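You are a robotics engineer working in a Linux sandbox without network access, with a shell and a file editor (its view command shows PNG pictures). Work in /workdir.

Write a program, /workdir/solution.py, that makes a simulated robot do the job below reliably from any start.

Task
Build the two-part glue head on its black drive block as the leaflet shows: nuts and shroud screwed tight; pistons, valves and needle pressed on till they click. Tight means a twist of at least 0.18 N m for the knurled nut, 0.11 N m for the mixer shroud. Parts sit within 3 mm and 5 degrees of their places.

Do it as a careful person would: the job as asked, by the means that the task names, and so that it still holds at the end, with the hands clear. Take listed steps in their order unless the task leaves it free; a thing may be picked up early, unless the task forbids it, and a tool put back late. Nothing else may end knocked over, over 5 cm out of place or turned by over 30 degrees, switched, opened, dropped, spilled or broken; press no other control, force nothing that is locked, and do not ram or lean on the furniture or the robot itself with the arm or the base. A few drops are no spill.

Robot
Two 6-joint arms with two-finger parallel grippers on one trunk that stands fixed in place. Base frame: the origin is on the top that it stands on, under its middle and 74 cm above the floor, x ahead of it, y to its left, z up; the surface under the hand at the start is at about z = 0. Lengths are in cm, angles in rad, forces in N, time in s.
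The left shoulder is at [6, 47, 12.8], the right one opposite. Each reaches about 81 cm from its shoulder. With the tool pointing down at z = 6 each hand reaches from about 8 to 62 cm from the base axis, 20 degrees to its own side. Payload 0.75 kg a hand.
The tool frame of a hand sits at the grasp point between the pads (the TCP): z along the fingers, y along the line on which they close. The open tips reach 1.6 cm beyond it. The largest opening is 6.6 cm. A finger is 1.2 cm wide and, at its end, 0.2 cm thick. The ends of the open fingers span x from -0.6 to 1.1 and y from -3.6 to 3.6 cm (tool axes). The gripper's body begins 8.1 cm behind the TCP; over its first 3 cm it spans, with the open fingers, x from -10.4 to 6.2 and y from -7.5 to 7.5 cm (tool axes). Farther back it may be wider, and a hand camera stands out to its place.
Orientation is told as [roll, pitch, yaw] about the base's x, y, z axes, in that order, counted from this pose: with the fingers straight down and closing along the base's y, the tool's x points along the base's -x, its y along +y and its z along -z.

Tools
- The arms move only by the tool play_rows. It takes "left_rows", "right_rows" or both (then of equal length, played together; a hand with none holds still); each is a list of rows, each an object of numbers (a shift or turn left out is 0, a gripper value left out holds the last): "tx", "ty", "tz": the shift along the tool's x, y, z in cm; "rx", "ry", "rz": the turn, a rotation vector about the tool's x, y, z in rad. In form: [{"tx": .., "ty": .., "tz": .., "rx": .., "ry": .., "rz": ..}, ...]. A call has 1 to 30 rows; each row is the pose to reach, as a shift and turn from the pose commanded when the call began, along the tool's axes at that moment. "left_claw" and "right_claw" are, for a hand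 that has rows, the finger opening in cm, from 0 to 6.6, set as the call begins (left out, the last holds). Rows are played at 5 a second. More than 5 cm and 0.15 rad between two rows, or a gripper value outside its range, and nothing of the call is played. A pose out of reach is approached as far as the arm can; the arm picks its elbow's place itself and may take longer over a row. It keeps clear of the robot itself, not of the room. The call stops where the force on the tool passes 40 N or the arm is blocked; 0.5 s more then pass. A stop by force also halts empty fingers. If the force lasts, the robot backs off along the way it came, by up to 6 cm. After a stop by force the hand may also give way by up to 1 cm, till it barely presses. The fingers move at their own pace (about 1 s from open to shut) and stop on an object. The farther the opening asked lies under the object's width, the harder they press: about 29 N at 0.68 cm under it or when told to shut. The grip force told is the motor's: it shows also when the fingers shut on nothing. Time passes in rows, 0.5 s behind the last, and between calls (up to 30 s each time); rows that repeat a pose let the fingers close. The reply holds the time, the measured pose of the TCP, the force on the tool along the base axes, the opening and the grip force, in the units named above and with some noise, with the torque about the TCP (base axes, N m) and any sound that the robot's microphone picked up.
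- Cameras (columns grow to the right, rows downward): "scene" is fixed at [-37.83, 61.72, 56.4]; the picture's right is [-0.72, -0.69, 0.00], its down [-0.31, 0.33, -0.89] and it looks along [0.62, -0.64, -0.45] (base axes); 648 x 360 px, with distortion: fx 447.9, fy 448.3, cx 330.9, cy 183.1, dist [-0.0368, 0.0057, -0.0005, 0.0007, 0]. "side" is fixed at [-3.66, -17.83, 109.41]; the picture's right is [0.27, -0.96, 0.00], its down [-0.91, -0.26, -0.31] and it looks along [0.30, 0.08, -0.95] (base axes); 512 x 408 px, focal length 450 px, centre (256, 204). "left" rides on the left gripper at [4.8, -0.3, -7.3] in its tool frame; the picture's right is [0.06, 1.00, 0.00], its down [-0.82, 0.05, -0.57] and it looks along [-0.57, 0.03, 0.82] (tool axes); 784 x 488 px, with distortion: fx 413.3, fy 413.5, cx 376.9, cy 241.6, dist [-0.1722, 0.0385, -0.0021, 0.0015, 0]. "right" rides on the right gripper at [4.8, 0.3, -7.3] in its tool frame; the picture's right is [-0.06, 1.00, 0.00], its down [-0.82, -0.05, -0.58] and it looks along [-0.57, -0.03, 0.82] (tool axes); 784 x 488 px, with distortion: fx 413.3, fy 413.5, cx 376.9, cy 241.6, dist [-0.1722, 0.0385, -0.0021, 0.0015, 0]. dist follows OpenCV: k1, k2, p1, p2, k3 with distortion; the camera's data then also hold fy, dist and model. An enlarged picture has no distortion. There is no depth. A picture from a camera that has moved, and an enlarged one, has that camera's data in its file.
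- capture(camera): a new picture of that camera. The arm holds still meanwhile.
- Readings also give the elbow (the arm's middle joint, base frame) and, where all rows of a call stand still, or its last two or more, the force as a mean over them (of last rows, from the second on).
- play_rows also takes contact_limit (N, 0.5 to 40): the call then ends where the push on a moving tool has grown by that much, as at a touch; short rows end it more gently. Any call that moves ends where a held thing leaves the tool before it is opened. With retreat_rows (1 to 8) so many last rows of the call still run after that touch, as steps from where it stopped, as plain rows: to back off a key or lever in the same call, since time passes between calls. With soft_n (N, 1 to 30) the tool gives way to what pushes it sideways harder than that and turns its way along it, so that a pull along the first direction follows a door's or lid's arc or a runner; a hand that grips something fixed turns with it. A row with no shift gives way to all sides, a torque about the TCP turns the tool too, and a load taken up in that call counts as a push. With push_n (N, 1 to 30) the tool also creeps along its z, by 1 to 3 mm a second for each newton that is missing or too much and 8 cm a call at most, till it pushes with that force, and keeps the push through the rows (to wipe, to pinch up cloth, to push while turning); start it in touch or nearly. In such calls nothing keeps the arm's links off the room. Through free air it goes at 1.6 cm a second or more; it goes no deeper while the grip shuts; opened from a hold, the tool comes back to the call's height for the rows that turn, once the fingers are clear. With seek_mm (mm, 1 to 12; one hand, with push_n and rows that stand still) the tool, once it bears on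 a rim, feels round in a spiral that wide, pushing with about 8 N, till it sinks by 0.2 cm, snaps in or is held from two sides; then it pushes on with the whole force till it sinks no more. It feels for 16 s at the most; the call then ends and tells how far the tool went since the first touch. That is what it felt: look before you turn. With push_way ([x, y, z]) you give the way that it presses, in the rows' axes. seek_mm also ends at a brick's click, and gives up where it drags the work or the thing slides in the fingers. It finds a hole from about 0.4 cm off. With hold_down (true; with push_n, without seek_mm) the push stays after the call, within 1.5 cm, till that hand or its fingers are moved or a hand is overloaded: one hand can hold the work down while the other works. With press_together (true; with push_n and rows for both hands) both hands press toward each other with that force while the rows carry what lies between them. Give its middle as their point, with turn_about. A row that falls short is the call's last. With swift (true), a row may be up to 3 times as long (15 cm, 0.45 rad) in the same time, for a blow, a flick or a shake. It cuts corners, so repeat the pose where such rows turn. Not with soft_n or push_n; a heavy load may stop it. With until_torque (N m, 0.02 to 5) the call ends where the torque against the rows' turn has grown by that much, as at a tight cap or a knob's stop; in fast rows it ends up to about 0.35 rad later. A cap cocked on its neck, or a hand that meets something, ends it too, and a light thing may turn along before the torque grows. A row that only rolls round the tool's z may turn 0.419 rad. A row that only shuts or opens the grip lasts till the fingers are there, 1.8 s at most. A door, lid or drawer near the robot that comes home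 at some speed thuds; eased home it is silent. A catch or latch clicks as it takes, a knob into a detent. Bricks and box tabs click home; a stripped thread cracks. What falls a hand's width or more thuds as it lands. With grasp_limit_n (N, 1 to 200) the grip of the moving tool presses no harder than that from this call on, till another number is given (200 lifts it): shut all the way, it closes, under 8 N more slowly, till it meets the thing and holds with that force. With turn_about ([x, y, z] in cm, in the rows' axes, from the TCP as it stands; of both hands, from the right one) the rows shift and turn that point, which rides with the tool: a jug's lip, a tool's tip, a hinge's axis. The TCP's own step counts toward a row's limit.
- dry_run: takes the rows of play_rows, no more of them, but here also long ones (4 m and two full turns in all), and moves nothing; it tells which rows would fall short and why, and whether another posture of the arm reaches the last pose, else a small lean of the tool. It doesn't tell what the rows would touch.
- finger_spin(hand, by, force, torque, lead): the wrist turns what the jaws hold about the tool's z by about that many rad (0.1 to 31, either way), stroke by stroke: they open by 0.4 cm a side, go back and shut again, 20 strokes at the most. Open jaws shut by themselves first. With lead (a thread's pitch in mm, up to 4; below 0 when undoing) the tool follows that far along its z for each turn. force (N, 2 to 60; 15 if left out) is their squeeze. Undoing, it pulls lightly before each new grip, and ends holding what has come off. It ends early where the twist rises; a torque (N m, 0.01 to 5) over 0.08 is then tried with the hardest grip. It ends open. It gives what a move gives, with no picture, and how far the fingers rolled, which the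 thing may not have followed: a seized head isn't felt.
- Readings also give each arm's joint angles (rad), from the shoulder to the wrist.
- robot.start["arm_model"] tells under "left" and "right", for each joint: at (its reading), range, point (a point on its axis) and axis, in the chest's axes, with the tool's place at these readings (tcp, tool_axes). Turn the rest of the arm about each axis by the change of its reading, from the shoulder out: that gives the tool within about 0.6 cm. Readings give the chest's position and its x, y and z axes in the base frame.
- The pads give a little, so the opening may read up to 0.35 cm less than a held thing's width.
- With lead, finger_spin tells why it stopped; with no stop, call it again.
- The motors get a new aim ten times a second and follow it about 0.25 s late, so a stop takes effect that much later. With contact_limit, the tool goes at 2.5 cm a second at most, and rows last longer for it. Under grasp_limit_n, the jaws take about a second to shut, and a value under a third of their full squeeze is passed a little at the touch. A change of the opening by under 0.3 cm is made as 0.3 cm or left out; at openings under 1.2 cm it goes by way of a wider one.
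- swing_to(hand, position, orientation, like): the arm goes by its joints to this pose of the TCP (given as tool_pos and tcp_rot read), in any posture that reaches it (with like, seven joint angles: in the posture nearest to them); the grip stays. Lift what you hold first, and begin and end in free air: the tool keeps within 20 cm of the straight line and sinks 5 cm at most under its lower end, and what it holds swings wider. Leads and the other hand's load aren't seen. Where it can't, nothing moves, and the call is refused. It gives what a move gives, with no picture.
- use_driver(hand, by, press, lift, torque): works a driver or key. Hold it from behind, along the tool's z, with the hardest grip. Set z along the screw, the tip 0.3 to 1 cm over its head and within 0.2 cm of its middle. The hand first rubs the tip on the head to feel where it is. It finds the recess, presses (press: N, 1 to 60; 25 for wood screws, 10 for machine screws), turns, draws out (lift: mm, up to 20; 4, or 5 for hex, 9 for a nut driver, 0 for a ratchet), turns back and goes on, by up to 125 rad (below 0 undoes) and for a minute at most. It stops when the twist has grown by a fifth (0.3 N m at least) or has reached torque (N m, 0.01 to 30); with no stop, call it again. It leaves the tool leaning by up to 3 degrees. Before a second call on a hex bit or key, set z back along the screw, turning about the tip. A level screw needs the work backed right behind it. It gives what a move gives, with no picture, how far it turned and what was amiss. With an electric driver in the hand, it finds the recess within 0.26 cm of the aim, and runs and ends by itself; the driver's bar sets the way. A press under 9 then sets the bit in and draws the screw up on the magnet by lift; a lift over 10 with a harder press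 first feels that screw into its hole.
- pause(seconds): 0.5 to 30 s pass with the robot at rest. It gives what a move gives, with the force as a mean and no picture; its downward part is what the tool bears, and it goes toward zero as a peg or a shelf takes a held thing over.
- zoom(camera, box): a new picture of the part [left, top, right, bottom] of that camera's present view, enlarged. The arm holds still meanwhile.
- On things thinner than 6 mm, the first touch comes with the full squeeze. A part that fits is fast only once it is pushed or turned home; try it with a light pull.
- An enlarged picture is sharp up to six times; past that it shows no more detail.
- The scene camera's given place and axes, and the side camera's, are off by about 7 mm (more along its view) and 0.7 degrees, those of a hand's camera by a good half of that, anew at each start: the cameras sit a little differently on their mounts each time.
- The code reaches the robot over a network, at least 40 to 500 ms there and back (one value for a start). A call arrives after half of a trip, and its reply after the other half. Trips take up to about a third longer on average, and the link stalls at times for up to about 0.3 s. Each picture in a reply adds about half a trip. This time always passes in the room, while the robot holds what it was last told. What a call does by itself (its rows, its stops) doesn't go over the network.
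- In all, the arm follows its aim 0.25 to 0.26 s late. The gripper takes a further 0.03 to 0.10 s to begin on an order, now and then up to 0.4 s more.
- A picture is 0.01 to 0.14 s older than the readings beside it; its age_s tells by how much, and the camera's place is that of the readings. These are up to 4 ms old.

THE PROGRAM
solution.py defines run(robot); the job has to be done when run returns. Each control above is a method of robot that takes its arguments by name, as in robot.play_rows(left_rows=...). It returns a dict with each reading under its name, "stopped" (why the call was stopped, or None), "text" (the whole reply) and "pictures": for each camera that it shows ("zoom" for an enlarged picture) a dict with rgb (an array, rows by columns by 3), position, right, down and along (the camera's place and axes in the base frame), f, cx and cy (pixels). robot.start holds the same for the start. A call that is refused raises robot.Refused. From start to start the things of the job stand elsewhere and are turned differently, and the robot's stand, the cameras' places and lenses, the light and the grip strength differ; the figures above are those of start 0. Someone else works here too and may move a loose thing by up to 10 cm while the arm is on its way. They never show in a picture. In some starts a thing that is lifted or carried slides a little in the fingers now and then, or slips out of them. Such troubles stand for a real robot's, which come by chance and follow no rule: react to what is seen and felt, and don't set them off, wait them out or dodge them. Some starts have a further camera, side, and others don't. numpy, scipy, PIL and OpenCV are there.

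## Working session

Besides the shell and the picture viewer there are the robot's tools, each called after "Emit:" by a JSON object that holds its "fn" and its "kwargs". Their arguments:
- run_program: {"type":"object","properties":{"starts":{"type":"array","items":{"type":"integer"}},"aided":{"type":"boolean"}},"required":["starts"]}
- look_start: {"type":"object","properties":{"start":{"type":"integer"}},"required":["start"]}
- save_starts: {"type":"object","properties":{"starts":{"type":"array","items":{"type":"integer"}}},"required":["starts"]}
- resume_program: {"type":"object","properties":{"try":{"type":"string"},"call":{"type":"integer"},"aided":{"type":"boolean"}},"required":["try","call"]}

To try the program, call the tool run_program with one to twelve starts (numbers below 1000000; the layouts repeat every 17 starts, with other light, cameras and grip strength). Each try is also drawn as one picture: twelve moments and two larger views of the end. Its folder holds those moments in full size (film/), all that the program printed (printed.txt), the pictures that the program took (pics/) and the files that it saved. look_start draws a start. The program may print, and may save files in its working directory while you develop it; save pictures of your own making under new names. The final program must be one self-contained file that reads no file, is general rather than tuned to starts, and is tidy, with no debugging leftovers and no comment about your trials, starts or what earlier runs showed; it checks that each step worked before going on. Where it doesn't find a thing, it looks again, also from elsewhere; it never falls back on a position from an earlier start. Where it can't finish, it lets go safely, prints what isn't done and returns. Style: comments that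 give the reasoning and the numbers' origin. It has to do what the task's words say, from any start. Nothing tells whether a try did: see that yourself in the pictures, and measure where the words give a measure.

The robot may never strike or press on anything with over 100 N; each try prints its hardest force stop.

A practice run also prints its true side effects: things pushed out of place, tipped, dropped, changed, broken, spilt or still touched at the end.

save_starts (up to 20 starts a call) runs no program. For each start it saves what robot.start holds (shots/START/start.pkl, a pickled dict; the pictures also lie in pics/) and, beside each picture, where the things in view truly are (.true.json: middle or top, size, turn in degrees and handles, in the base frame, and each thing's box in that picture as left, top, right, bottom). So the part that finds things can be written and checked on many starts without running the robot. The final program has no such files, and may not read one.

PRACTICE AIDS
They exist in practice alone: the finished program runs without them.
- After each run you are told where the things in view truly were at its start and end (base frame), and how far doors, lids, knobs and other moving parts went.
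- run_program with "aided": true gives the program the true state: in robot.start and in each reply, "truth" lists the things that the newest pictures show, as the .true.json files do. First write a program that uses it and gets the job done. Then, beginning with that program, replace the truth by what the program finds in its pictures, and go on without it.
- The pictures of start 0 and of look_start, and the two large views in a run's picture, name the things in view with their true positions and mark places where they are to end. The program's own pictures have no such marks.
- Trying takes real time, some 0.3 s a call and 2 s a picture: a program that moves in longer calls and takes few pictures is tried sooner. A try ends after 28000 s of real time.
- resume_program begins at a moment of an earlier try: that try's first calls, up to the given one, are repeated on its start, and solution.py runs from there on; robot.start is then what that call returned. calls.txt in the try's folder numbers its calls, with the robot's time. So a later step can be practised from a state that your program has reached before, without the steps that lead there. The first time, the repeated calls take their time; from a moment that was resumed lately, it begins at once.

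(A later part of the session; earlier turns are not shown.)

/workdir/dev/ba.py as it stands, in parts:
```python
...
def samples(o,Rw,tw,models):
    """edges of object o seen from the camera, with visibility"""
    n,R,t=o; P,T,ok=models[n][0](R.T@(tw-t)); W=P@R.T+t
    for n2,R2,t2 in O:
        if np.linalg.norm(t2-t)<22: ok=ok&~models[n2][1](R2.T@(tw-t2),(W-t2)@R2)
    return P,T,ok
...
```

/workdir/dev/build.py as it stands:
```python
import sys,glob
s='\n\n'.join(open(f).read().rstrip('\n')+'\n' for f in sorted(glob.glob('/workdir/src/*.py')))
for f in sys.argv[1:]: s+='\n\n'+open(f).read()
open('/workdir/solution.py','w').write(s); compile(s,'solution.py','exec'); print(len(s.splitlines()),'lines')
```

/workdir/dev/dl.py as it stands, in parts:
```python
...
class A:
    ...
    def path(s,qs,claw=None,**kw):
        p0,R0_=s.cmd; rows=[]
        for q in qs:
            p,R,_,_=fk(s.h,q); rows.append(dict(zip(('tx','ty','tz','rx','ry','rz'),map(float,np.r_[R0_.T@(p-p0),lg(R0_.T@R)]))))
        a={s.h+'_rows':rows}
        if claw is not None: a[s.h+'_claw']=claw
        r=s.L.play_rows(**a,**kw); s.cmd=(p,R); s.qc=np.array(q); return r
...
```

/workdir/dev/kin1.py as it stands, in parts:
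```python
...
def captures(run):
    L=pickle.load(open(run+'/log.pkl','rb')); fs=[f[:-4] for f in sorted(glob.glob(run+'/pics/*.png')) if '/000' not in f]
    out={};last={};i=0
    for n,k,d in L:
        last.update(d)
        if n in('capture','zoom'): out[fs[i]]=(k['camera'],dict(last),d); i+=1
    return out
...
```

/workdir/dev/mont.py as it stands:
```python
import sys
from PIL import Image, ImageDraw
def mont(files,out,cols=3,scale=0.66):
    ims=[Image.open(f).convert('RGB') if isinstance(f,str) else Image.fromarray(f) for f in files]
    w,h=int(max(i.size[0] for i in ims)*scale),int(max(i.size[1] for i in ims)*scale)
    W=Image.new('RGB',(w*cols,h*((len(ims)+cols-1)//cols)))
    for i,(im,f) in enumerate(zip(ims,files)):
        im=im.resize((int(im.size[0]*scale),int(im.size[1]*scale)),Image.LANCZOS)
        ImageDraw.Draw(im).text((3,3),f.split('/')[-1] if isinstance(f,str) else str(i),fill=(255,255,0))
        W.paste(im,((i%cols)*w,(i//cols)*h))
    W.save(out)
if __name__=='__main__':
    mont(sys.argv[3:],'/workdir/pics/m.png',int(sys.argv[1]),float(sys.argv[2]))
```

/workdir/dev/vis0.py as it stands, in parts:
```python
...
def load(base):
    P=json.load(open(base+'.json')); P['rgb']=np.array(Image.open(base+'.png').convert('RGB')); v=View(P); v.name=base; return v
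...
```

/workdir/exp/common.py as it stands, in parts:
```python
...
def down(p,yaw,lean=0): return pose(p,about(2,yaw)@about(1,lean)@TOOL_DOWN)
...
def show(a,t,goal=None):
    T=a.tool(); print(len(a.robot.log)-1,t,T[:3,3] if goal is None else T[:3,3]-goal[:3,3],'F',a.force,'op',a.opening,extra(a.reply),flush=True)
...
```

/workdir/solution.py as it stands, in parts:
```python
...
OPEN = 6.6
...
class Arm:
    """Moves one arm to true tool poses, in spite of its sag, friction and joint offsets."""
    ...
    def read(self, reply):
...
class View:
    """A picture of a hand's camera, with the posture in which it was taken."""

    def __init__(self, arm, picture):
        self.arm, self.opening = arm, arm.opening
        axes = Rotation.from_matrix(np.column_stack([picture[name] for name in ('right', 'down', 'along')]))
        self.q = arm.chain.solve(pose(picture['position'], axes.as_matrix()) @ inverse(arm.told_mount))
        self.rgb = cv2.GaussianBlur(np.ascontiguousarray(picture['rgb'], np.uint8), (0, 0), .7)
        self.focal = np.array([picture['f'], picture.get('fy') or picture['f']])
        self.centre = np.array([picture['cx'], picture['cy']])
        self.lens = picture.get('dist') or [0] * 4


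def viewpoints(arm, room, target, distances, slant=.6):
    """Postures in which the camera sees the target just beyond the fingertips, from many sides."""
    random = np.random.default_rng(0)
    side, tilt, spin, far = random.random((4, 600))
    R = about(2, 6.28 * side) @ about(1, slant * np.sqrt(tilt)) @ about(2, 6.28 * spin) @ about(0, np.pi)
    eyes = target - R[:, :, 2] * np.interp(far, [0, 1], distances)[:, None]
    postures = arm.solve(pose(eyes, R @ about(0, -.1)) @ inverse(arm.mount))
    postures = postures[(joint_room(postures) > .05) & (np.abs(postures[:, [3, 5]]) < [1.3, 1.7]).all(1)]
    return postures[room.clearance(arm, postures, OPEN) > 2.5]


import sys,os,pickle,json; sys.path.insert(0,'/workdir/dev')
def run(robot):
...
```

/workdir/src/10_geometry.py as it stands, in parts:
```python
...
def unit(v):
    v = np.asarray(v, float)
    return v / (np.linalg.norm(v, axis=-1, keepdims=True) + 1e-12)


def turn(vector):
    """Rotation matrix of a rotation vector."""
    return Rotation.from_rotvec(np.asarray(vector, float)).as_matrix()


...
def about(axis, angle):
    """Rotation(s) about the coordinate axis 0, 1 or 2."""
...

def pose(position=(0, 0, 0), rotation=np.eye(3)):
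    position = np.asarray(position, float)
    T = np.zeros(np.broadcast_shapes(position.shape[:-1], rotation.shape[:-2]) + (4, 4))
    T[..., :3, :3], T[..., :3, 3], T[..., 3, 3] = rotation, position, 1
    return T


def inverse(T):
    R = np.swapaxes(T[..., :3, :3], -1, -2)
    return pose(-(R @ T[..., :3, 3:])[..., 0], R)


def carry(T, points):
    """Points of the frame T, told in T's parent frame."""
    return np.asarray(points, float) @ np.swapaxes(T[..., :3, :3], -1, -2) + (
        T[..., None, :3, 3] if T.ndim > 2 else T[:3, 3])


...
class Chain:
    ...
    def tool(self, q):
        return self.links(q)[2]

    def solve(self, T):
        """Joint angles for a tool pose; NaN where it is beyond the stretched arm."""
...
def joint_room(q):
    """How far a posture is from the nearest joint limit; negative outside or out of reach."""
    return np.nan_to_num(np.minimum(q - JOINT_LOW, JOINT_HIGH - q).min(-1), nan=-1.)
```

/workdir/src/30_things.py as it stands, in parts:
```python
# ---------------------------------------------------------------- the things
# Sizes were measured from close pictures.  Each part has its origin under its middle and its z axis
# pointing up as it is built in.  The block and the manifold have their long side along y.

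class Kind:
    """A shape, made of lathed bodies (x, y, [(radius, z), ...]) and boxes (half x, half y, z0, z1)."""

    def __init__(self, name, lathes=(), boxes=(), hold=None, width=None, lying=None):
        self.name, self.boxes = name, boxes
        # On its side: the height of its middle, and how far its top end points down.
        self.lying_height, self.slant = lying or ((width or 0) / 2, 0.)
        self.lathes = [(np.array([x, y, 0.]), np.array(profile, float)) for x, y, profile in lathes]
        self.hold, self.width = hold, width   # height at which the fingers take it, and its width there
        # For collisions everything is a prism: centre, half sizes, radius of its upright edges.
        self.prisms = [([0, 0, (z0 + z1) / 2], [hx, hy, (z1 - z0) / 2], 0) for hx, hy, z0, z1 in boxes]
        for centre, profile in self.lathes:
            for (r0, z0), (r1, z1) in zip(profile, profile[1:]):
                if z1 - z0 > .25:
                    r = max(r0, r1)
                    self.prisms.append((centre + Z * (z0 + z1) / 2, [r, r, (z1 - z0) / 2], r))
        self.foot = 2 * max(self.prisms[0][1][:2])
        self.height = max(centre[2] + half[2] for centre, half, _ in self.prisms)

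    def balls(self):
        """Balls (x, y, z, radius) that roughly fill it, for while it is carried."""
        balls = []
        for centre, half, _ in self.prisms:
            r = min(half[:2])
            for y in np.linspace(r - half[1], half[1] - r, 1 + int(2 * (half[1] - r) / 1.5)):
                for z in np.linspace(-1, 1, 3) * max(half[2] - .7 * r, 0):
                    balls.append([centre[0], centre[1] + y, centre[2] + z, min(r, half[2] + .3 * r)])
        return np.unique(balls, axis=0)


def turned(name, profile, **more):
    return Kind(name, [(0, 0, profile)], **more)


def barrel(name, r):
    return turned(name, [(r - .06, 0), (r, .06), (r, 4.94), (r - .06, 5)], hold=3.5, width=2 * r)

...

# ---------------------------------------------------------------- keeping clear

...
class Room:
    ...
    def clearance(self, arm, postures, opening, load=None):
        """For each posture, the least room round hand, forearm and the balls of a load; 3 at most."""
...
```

```bash
cd /workdir; python3 - <<'E'
s=open('src/30_things.py').read()
i=s.index('# ---------------------------------------------------------------- keeping clear')
open('src/35_room.py','w').write(s[i:])
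open('src/30_things.py','w').write('''# ---------------------------------------------------------------- the things
# Sizes were measured from close pictures.  Each part has its origin under its middle and its z axis
# pointing up as it is built in.  The block and the manifold have their long side along y.

MAT, PALE, DARK, BLUE, RED, ORANGE, YELLOW, GREEN, UNKNOWN = range(9)


def circle(centre, r):
    """Samples round a level circle: their places, the step from one to the next, and the way outward."""
    count = 32 if r > .5 else 12
    out = about(2, (np.arange(count) + .5) * 2 * np.pi / count)[:, :, 0]
    return centre + r * out, np.cross(Z, out) * 2 * np.pi * r / count, out


def rectangle(centre, u, v):
    """The same for the rectangle with the half sides u and v, leaving out its corners."""
    sides = []
    for across, along in (u, v), (-u, v), (v, u), (-v, u):
        length = np.linalg.norm(along)
        share = np.linspace(-1, 1, min(4 + int(4 * length), 40))[:, None] * max(1 - .5 / length, .7)
        sides.append(np.broadcast_arrays(centre + across + share * along, (share[1] - share[0]) * along, unit(across)))
    return np.concatenate(sides, axis=1)


def edge(samples, below, above):
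    """Edge samples with the normals of the two faces that meet there, each given as (outward, upward)."""
    points, steps, out = samples
    return np.stack([points, steps, below[0] * out + below[1] * Z, above[0] * out + above[1] * Z], 1)


def hole(x, y, z, r, facing=1):
    return edge(circle([x, y, z], r), (0, facing), (0, facing))


def bands(r, *heights):
    return [edge(circle(Z * z, r), (1, 0), (1, 0)) for z in heights]


class Kind:
    """A shape, made of lathed bodies (x, y, [(radius, z), ...]) and boxes (half x, half y, z0, z1, chamfer).

    paint: from the bottom up, (up to this z, its colours, colours that it may also show).
    labels: the square letters A (centre, normal, half side); each has a B across the middle.
    hold, width: the height at which the fingers take it, and its width there.
    lying: on its side, the height of its middle and how far its top end points down.
    """

    def __init__(self, name, lathes=(), boxes=(), paint=(), marks=(), labels=(), hold=0., width=0., lying=None):
        self.name, self.boxes, self.paint, self.hold, self.width = name, boxes, paint, hold, width
        self.lying_height, self.slant = lying or (width / 2, 0.)
        self.lathes = [(np.array([x, y, 0.]), np.array(profile, float)) for x, y, profile in lathes]
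        # For collisions everything is a prism: centre, half sizes, radius of its upright edges.
        self.prisms = [([0, 0, (z0 + z1) / 2], [hx, hy, (z1 - z0) / 2], 0) for hx, hy, z0, z1, _ in boxes]
        edges, cones = list(marks), []
        for hx, hy, z0, z1, c in boxes:
            edges += [edge(rectangle(Z * z, X * (hx - less), Y * (hy - less)), *faces) for z, less, faces in (
                (z0, 0, [(0, -1), (1, 0)]), (z1 - c, 0, [(1, 0), (.7, .7)]), (z1, c, [(.7, .7), (0, 1)]))]
        for centre, profile in self.lathes:
            normals = unit(np.diff(np.r_[profile[:1] * [0, 1], profile, profile[-1:] * [0, 1]], axis=0)[:, ::-1] * [1, -1])
            edges += [edge(circle(centre + Z * z, r), *normals[i:i + 2]) for i, (r, z) in enumerate(profile)]
            for (r0, z0), (r1, z1) in zip(profile, profile[1:]):
                if z1 - z0 > .25:
                    r = max(r0, r1)
                    self.prisms.append((centre + Z * (z0 + z1) / 2, [r, r, (z1 - z0) / 2], r))
                    cones.append([*centre[:2], r0, z0, r1, z1])
        self.labels = []
        for centre, normal, half in labels:
            for sign in 1, -1:
                points, steps, _ = samples = rectangle(np.array(centre) * [1, sign, 1], Y * half, np.cross(normal, Y) * half)
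                edges.append(np.stack(np.broadcast_arrays(points, steps, normal, normal), 1))
                self.labels.append((points - .25 * half * samples[2], normal, sign))
        self.rims, self.cones = np.concatenate(edges), np.reshape(cones, (-1, 6))
        self.foot = 2 * max(self.prisms[0][1][:2])
        self.height = max(centre[2] + half[2] for centre, half, _ in self.prisms)
        self.radius = np.linalg.norm(self.rims[:, 0] - Z * self.height / 2, axis=1).max()

    def balls(self):
        """Balls (x, y, z, radius) that roughly fill it, for while it is carried."""
        balls = []
        for centre, half, _ in self.prisms:
            r = min(half[:2])
            for y in np.linspace(r - half[1], half[1] - r, 1 + int(2 * (half[1] - r) / 1.5)):
                for z in np.linspace(-1, 1, 3) * max(half[2] - .7 * r, 0):
                    balls.append([centre[0], centre[1] + y, centre[2] + z, min(r, half[2] + .3 * r)])
        return np.unique(balls, axis=0)

    def edges(self, eye):
        """Edge samples that face the eye: places, steps, and weights, which are halved inside the outline."""
        facing = np.einsum('ik,ijk->ij', unit(eye - self.rims[:, 0]), self.rims[:, 2:])
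        seen = facing.max(1) > .12
        found = [(self.rims[seen, 0], self.rims[seen, 1], np.where(facing[seen].min(1) < 0, 1, .5))]
        for x, y, r0, z0, r1, z1 in self.cones:   # the two lines along which the eye grazes a cone
            cosine = (r0 + (r1 - r0) * (eye[2] - z0) / (z1 - z0)) / np.hypot(eye[0] - x, eye[1] - y)
            count = 3 + int(3 * (z1 - z0))
            for sign in (1, -1) * int(abs(cosine) < 1):
                out = about(2, np.arctan2(eye[1] - y, eye[0] - x) + sign * np.arccos(cosine))[:, 0]
                step = (out * (r1 - r0) + Z * (z1 - z0)) / count
                found.append(([x, y, z0] + out * r0 + np.outer(np.arange(count) + .5, step),
                              np.tile(step, (count, 1)), np.ones(count)))
        return [np.concatenate(column) for column in zip(*found)]

    def hides(self, eye, points):
        """Which points it hides from the eye; its own surface doesn't count."""
        ray = points - eye
        ray[np.abs(ray) < 1e-9] = 1e-9
        x, y, r0, z0, r1, z1 = self.cones.T[:, :, None]
        ends = (np.array([z0 + .01, z1 - .01]) - eye[2]) / ray[:, 2]
        first, last = np.maximum(ends.min(0), 0), np.minimum(ends.max(0), 1)
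        nearest = ((x - eye[0]) * ray[:, 0] + (y - eye[1]) * ray[:, 1]) / (ray[:, :2] ** 2).sum(1)
        at = eye + np.array([first, last, np.clip(nearest, first, last)])[..., None] * ray
        within = np.hypot(at[..., 0] - x, at[..., 1] - y) < r0 + (r1 - r0) * (at[..., 2] - z0) / (z1 - z0) - .03
        hidden = (within & (first < last)).any((0, 1))
        for hx, hy, z0, z1, c in self.boxes:
            c = c / 2 + .03
            ends = (np.array([[[c - hx, c - hy, z0 + .01]], [[hx - c, hy - c, z1 - c]]]) - eye) / ray
            hidden |= np.maximum(ends.min(0).max(1), 0) < np.minimum(ends.max(0).min(1), 1)
        return hidden


def turned(name, profile, **more):
    return Kind(name, [(0, 0, profile)], **more)


def barrel(name, r, colour):
    return turned(name, [(r, 0), (r, 4.94), (r - .06, 5)], paint=[(5, [colour], [DARK])], hold=3.5, width=2 * r,
                  marks=bands(r, .7, 4.4) + [hole(0, 0, 5, r - .26), hole(0, 0, 0, r - .26, -1)])


def piston(name, r, bore):
    return turned(name, [(r, 0), (r, 1.62), (r - .18, 1.8)], paint=[(1.8, [PALE], [DARK])], hold=1., width=2 * r,
                  marks=bands(r, .39, .59, 1.19, 1.4) + [hole(0, 0, 0, bore, -1)])


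TIE_ROD = [(.6, 3.4), (.6, 8.4), (.4, 8.4), (.4, 9.9), (.29, 9.9), (.29, 11.5), (.2, 11.6)]
BLOCK = Kind('drive block',
             [(0, 6.4, TIE_ROD), (0, -6.4, TIE_ROD),
              (0, 2.1, [(.75, 3.4), (.75, 4.6), (.35, 4.6), (.35, 5.48), (.23, 5.6)]),
              (0, -2.1, [(.65, 3.4), (.65, 4.6), (.25, 4.6), (.25, 5.48), (.13, 5.6)])],
             [(4.2, 9.4, 0, .8, .1), (2.5, 7.6, .8, 3.4, .15)],
             paint=[(.9, [PALE], [DARK]), (3.5, [DARK], []), (12, [PALE, DARK], [MAT])], hold=3.2,
             marks=[hole(x, y, 1.03, .17) for x in (-3.4, 3.4) for y in (-8.6, 8.6)], labels=[([-2.5, 2, 2], -X, .65)])
LARGE_PISTON, SMALL_PISTON = piston('large piston', 1.36, .37), piston('small piston', .96, .27)
RESIN_BARREL, HARDENER_BARREL = barrel('resin barrel', 1.8, BLUE), barrel('hardener barrel', 1.4, RED)
MANIFOLD = Kind('manifold', [(0, 0, [(1.28, 2.5), (1.28, 4.23), (.89, 4.23), (.89, 5.06), (.4, 5.06), (.4, 5.85), (.25, 6)])],
                [(2, 7.6, .5, 2.5, .08)], paint=[(6, [PALE], [DARK, BLUE, RED])], hold=1.5, width=4.,
                marks=[hole(0, sign * y, 2.5, r) for y, r in ((2.9, .81), (6.4, .43)) for sign in (1, -1)],
                labels=[([-1.2, 4.5, 2.5], Z, .5), ([-2, 2.1, 1.47], -X, .7)])
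NUT = turned('knurled nut', [(.74, 0), (.74, .88), (1.25, .88), (1.25, 2.06)], paint=[(2.1, [YELLOW], [DARK, ORANGE])],
             marks=[hole(0, 0, 2.06, .32), hole(0, 0, 0, .32, -1)], hold=1.5, width=2.5, lying=(1.05, -.5))
VALVE = turned('check valve', [(.6, 0), (.68, .08), (.68, 1.85), (.75, 1.85), (.75, 2.8), (.7, 2.86)],
               paint=[(1.85, [PALE, DARK], [MAT]), (2.9, [ORANGE], [RED, YELLOW, DARK])],
               marks=bands(.68, .28, .44, .72, .88) + [hole(0, 0, 2.86, .29)], hold=2.3, width=1.5, lying=(.73, -.038))
MIXER = turned('mixer tube', [(.86, 0), (.86, 1.02), (.52, 1.64), (.52, 5.8), (.27, 5.8), (.27, 6.7)],
               paint=[(6.7, [PALE], [DARK, GREEN])], hold=3.6, width=1.04, lying=(.7, .071))
SHROUD = turned('mixer shroud', [(1.34, 0), (1.34, 2.4), (1.06, 2.4), (1.06, 5.6)], paint=[(5.6, [DARK], [PALE])],
                marks=[hole(0, 0, 5.6, .61), hole(0, 0, 0, 1.14, -1)], hold=3.9, width=2.12, lying=(1.3, .087))
NEEDLE = turned('dosing needle', [(.6, 0), (.6, 1.29), (.2, 1.74), (.06, 1.74), (.06, 2.7)],
                paint=[(1.74, [GREEN], [DARK]), (2.7, [PALE], [MAT, DARK])], hold=.75, width=1.2)
PEG_BOARD = Kind('peg board', boxes=[(2.8, 8.5, 0, .75, .08)], paint=[(1, [PALE], [DARK])], hold=.6)
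# The leaflet's frame lies in its sheet: origin in the middle of its lower edge, z up the slope.
LEAFLET = Kind('leaflet', boxes=[(.2, 21, 0, 32.3, 0)], paint=[(33, [PALE], range(DARK, UNKNOWN))], hold=.5)
LEAFLET_SLOPE = .61
# The robot keeps 1 cm off its own post by itself; the column leans backwards.
POST = turned('post', [(5.9, 0), (5.9, 5.6), (3.6, 5.6), (3.6, 14)])


class Thing:
    def __init__(self, kind, where, margin=.25):
        self.kind, self.pose = kind, where
        self.margin = margin   # how far off its place may be, sideways

    @property
    def middle(self):
        return carry(self.pose, Z * self.kind.height / 2)
''')
E
cat > src/50_view.py <<'E'
# ---------------------------------------------------------------- pictures

# What one shut finger and its carriage cover, as seen from the camera; triangulated, in the tool's frame.
FINGER_OUTLINE = np.array([[.8, 0, 1.7], [2.1, 2.2, -3.6], [2.3, 8, -3.6], [-3.4, 8, -6.5], [-3.4, .8, -6.5],
                           [-.3, 0, 1.75], [.8, 0, 1.7]])


class View:
    """A picture of a hand's camera, with the posture in which it was taken."""

    def __init__(self, arm, picture):
        self.arm, self.opening = arm, arm.opening
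        axes = Rotation.from_matrix(np.column_stack([picture[name] for name in ('right', 'down', 'along')]))
        self.q = arm.chain.solve(pose(picture['position'], axes.as_matrix()) @ inverse(arm.told_mount))
        self.rgb = cv2.GaussianBlur(np.ascontiguousarray(picture['rgb'], np.uint8), (0, 0), .7)
        self.focal = np.array([picture['f'], picture.get('fy') or picture['f']], np.float32)
        self.centre = np.array([picture['cx'], picture['cy']], np.float32)
        self.lens = [float(k) for k in picture.get('dist', [0] * 4)][:4]
        self.colours = None
        self.place()

    def place(self):
        """Works out where the camera was and what the fingers cover, by the arm's present calibration."""
        self.tool = self.arm.tool(self.q)
        self.pose = self.tool @ self.arm.mount
        self.free = np.ones(self.rgb.shape[:2], np.uint8)
        outline = np.linspace(FINGER_OUTLINE[:-1], FINGER_OUTLINE[1:], 8, axis=1).reshape(-1, 3) + Y * self.opening / 2
        for sign in 1, -1:
            cv2.fillPoly(self.free, [self.pixels(carry(self.tool, outline * [1, sign, 1])).astype(np.int32)], 0)
        self.free = cv2.erode(self.free, np.ones((11, 11), np.uint8))

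    def pixels(self, points):
        """Where points of the base frame show.  Those behind the camera land far outside the picture."""
        x, y, z = np.moveaxis(carry(inverse(self.pose).astype(points.dtype), points), -1, 0)
        z = np.maximum(z, .3 * np.hypot(x, y) + 1e-3)
        x, y = x / z, y / z
        k1, k2, p1, p2 = self.lens
        rr = x * x + y * y
        grow = 1 + rr * (k1 + k2 * rr) + 2 * (p1 * y + p2 * x)
        return np.stack([x * grow + p2 * rr, y * grow + p1 * rr], -1) * self.focal + self.centre

    def shows(self, points):
        """Which points are in the picture and not behind a finger.  Between the pads nothing is."""
        pixels = self.pixels(points)
        between = np.abs(carry(inverse(self.tool), points)[..., 1]) < self.opening / 2 + .25
        inside = (np.abs(pixels - np.divide(self.rgb.shape[1::-1], 2)) < np.divide(self.rgb.shape[1::-1], 2) - 4).all(-1)
        return inside & (between | (pick(self.free, pixels, 0) > 0))

    def edge_peaks(self, pixels, normals, reach):
        """The strongest edges that cross each normal: their distances along it, and strengths from 0 to 1."""
        steps = np.arange(-reach - 2, reach + 3)
        lines = pixels[:, None] + steps[:, None] * normals[:, None]
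        profile = sum(cv2.remap(self.rgb, (lines + aside * normals[:, None, ::-1] * [1, -1]).astype(np.float32), None,
                                cv2.INTER_LINEAR, borderMode=cv2.BORDER_REPLICATE) / 3 for aside in (-1.5, 0, 1.5))
        slope = np.linalg.norm(profile[:, 2:] - profile[:, :-2], axis=2)
        before, at, after = slope[:, :-2], slope[:, 1:-1], slope[:, 2:]
        offsets = steps[2:-2] + np.clip((before - after) / np.minimum(2 * (before - 2 * at + after), -1e-6), -.5, .5)
        contrast = (at > before) * (at >= after) * at / (profile[:, 2:-2].mean(2) + 40)
        best = np.argsort(-contrast, axis=1)[:, :7]
        contrast = np.take_along_axis(contrast, best, 1)
        return np.take_along_axis(offsets, best, 1), contrast ** 2 / (contrast ** 2 + .18 ** 2)

    def unexplained(self, known):
        """The colour of each pixel, or UNKNOWN where a finger or a known thing accounts for it."""
        if self.colours is None:
            self.colours = colours_of(self.rgb)
        colours = np.where(self.free > 0, self.colours, UNKNOWN).astype(np.uint8)
        for thing in known:
            covered = np.zeros_like(colours)
            for centre, half, r in thing.kind.prisms:
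                rim = circle(centre, r + .15)[0] if r else rectangle(centre, X * (half[0] + .3), Y * (half[1] + .3))[0]
                points = carry(thing.pose, np.linspace(rim - Z * half[2], rim + Z * half[2], 2 + int(half[2] / 2)))
                points = points[(points - self.pose[:3, 3]) @ self.pose[:3, 2] > 1]
                if len(points):
                    cv2.fillConvexPoly(covered, cv2.convexHull(self.pixels(points).astype(np.int32)), 1)
            own = np.zeros(UNKNOWN + 1, bool)
            own[[PALE, DARK] + [colour for _, *colours in thing.kind.paint for colour in [*colours[0], *colours[1]]]] = True
            colours[(covered > 0) & own[colours]] = UNKNOWN
        return colours


def pick(image, pixels, outside):
    """The values of an image at pixels."""
    column, row = np.moveaxis((pixels + 1.5).astype(np.int32), -1, 0)
    framed = cv2.copyMakeBorder(image, 1, 1, 1, 1, cv2.BORDER_CONSTANT, value=outside)
    return framed[np.clip(row, 0, len(framed) - 1), np.clip(column, 0, framed.shape[1] - 1)]


def colours_of(rgb):
    r, g, b = np.moveaxis(np.log(rgb + np.float32(10)), -1, 0)
    mat = (g - r > .2) & (np.abs(g - b - .08) < .25)
    return np.where(mat, MAT, np.where(g > np.median(g[mat]) - .05, PALE, DARK)).astype(np.uint8)


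def viewpoints(arm, room, target, distances, slant=.6):
    """Postures in which the camera sees the target just beyond the fingertips, from many sides."""
    side, tilt, spin, far = np.random.default_rng(0).random((4, 600))
    R = about(2, 6.28 * side) @ about(1, slant * np.sqrt(tilt)) @ about(2, 6.28 * spin) @ about(0, np.pi)
    eyes = target - R[:, :, 2] * np.interp(far, [0, 1], distances)[:, None]
    postures = arm.solve(pose(eyes, R @ about(0, -.1)) @ inverse(arm.mount))
    postures = postures[(joint_room(postures) > .05) & (np.abs(postures[:, [3, 5]]) < [1.3, 1.7]).all(1)]
    return postures[room.clearance(arm, postures, OPEN) > 2.5]
E
cat > src/55_fit.py <<'E'
# ---------------------------------------------------------------- measuring a thing

class Fit:
    """Lays a thing's edges onto those in the pictures.

    The thing may shift along, and turn about, the axes of `frame`; `play` is how far it is expected to,
    for each of the six.  Gives the pose, the share of its edges that were found (quality), how much
    of them was in view (amount), and how well the six are then known (information).
    """

    def __init__(self, thing, views, frame, play, others=(), starts=16):
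        self.thing, self.frame, self.play = thing, frame, np.array(play, float)
        self.pose, self.quality, self.amount, self.information = thing.pose, 0., 0., np.zeros((6, 6))
        self.others = [other for other in others if other is not thing]
        u = np.random.default_rng(0).normal(size=(starts, 6)) * (np.arange(starts) > 0)[:, None]
        at = np.zeros(6)
        # Edges draw the model from ever less far.  The first round is run from many places at once.
        for reach, shares in (2.8, (.45, .35, .25, .18, .12, .08, .05, 0)), (.4, (.1, .05, 0, 0)), (0, (0, 0, 0)):
            seen = [found for view in views for found in self.sample(view, at, reach)]
            if not seen:
                return
            J, weight, offsets, strength = (np.concatenate(column) for column in zip(*seen))
            for share in shares:
                blur = np.hypot(share * np.linalg.norm(J, axis=1), 1.)
                apart = offsets - ((u - at) @ J.T)[..., None]
                pull = strength * np.exp(-.5 * (apart / blur[:, None]) ** 2)
                total = pull.sum(2)
                trust = weight / (total + .15) / blur ** 2
                information = np.einsum('si,ij,ik->sjk', trust * total, J, J, optimize=True)
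                u = u + np.linalg.solve(information + np.eye(6), ((trust * (pull * apart).sum(2)) @ J - u)[..., None])[..., 0]
            found = np.minimum(total, 1) @ weight
            best = np.argmax(found - .25 * (u ** 2).sum(1))
            at, u = u[best], u[[best]]
        self.pose, self.amount, self.quality = self.moved(at), weight.sum(), found[0] / weight.sum()
        self.motion, self.information = at * self.play, information[0] / np.outer(self.play, self.play)

    def moved(self, u):
        step = u * self.play
        return self.frame @ pose(step[..., :3], turn(step[..., 3:])) @ inverse(self.frame) @ self.thing.pose

    def sample(self, view, u, reach):
        """For the edge samples that a view shows: how they move with u, their weights, and the edges near."""
        T, eye, kind = self.moved(u), view.pose[:3, 3], self.thing.kind
        points, steps, weight = kind.edges(carry(inverse(T), eye))
        seen = np.flatnonzero(view.shows(carry(T, points)))
        for other in [Thing(kind, T)] + self.others:
            sight = unit(carry(T, Z * kind.height / 2) - eye)
            if len(seen) and np.linalg.norm(np.cross(other.middle - eye, sight)) < kind.radius + other.kind.radius:
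                to_other = inverse(other.pose)
                seen = seen[~other.kind.hides(carry(to_other, eye), carry(to_other @ T, points[seen]))]
        if len(seen) < 5:
            return []
        points, steps, weight = points[seen], steps[seen], weight[seen]
        pixels = view.pixels(carry(T, points))
        along = (view.pixels(carry(T, points + steps * .1)) - pixels) * 10
        normals = unit(along[:, ::-1] * [1, -1])
        J = ((view.pixels(carry(self.moved(u + .01 * np.eye(6)), points)) - pixels) * normals).sum(2).T * 100
        # Samples less than 8 pixels apart tell much the same.
        weight = weight * np.minimum(np.linalg.norm(along, axis=1) / 8, 1)
        return [(J, weight, *view.edge_peaks(pixels, normals, int(min(reach * np.linalg.norm(J, axis=1).max(), 45)) + 4))]
E
python3 - <<'E'
s=open('/workdir/src/10_geometry.py').read()
s=s.replace("""    return np.asarray(points, float) @ np.swapaxes""","""    return np.asarray(points) @ np.swapaxes""")
open('/workdir/src/10_geometry.py','w').write(s)
E
cat > dev/sv.py <<'E'
"""offline access to the survey pictures"""
import sys,glob,pickle,json,time; sys.path[:0]=['/workdir','/workdir/dev']; sys.dont_write_bytecode=True
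from solution import *
from PIL import Image
from mont import mont
np.set_printoptions(precision=2,suppress=True,linewidth=200)
KINDS={k.name:k for k in(LARGE_PISTON,SMALL_PISTON,RESIN_BARREL,HARDENER_BARREL,MANIFOLD,NUT,VALVE,MIXER,SHROUD,NEEDLE,PEG_BOARD,LEAFLET)}
def mkarms(n):
    class R: start=pickle.load(open(f'/workdir/shots/{n%17}/start.pkl','rb'))
    return {h:Arm(R,h) for h in('left','right')}
def loadview(arm,f,opening=6.6):
    p=json.load(open(f[:-4]+'.json')); p['rgb']=np.array(Image.open(f).convert('RGB')); arm.opening=opening; v=View(arm,p); v.name=f; v.raw=p['rgb']; return v
def survey(n,run='023'):
    d=f'/workdir/runs/{run}_start{n}'; S=pickle.load(open(d+'/shots.pkl','rb')); A=mkarms(n); fs=[f for f in sorted(glob.glob(d+'/pics/*.png')) if '/000' not in f]; V=[]; T={}
    for (h,tag,p,truth,q),f in zip(S,fs):
        v=loadview(A[h],f); v.tag=tag; V.append(v)
        for o in truth or []: T[(o['name'],tuple(round(x) for x in o['centre']))]=o
    return A,V,list(T.values())
def draw(v,things,im=None,k=1,col=(255,255,0),others=()):
    if im is None: im=cv2.resize(getattr(v,'raw',v.rgb),None,fx=k,fy=k,interpolation=cv2.INTER_CUBIC)
    eye=v.pose[:3,3]
    for t in things:
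        P=carry(t.pose,t.kind.edges(carry(inverse(t.pose),eye))[0]); ok=v.shows(P)
        for o in list(things)+list(others): ok&=~o.kind.hides(carry(inverse(o.pose),eye),carry(inverse(o.pose),P))
        for x in v.pixels(P[ok]): cv2.circle(im,tuple(np.round((x*k+(k-1)/2)*8).astype(int)),8,col,-1,cv2.LINE_AA,3)
    return im
PAL=np.array([[0,90,90],[255,255,255],[40,40,40],[0,60,255],[220,0,0],[255,140,0],[255,255,0],[0,255,0],[130,100,130]],np.uint8)
E
python3 dev/build.py; python3 - <<'E'
import sys; sys.path.insert(0,'/workdir/dev')
from sv import *
ims=[]
for n in (0,2,4,8,9,10):
    A,V,T=survey(n)
    for v in V:
        if v.tag=='first': 
            im=v.raw.copy(); im[v.free==0]=im[v.free==0]//2+np.array([60,0,60],np.uint8); ims+=[im,PAL[colours_of(v.rgb)]]
mont(ims,'/workdir/pics/m.png',4,.5)
E
```

```text
948 lines
```

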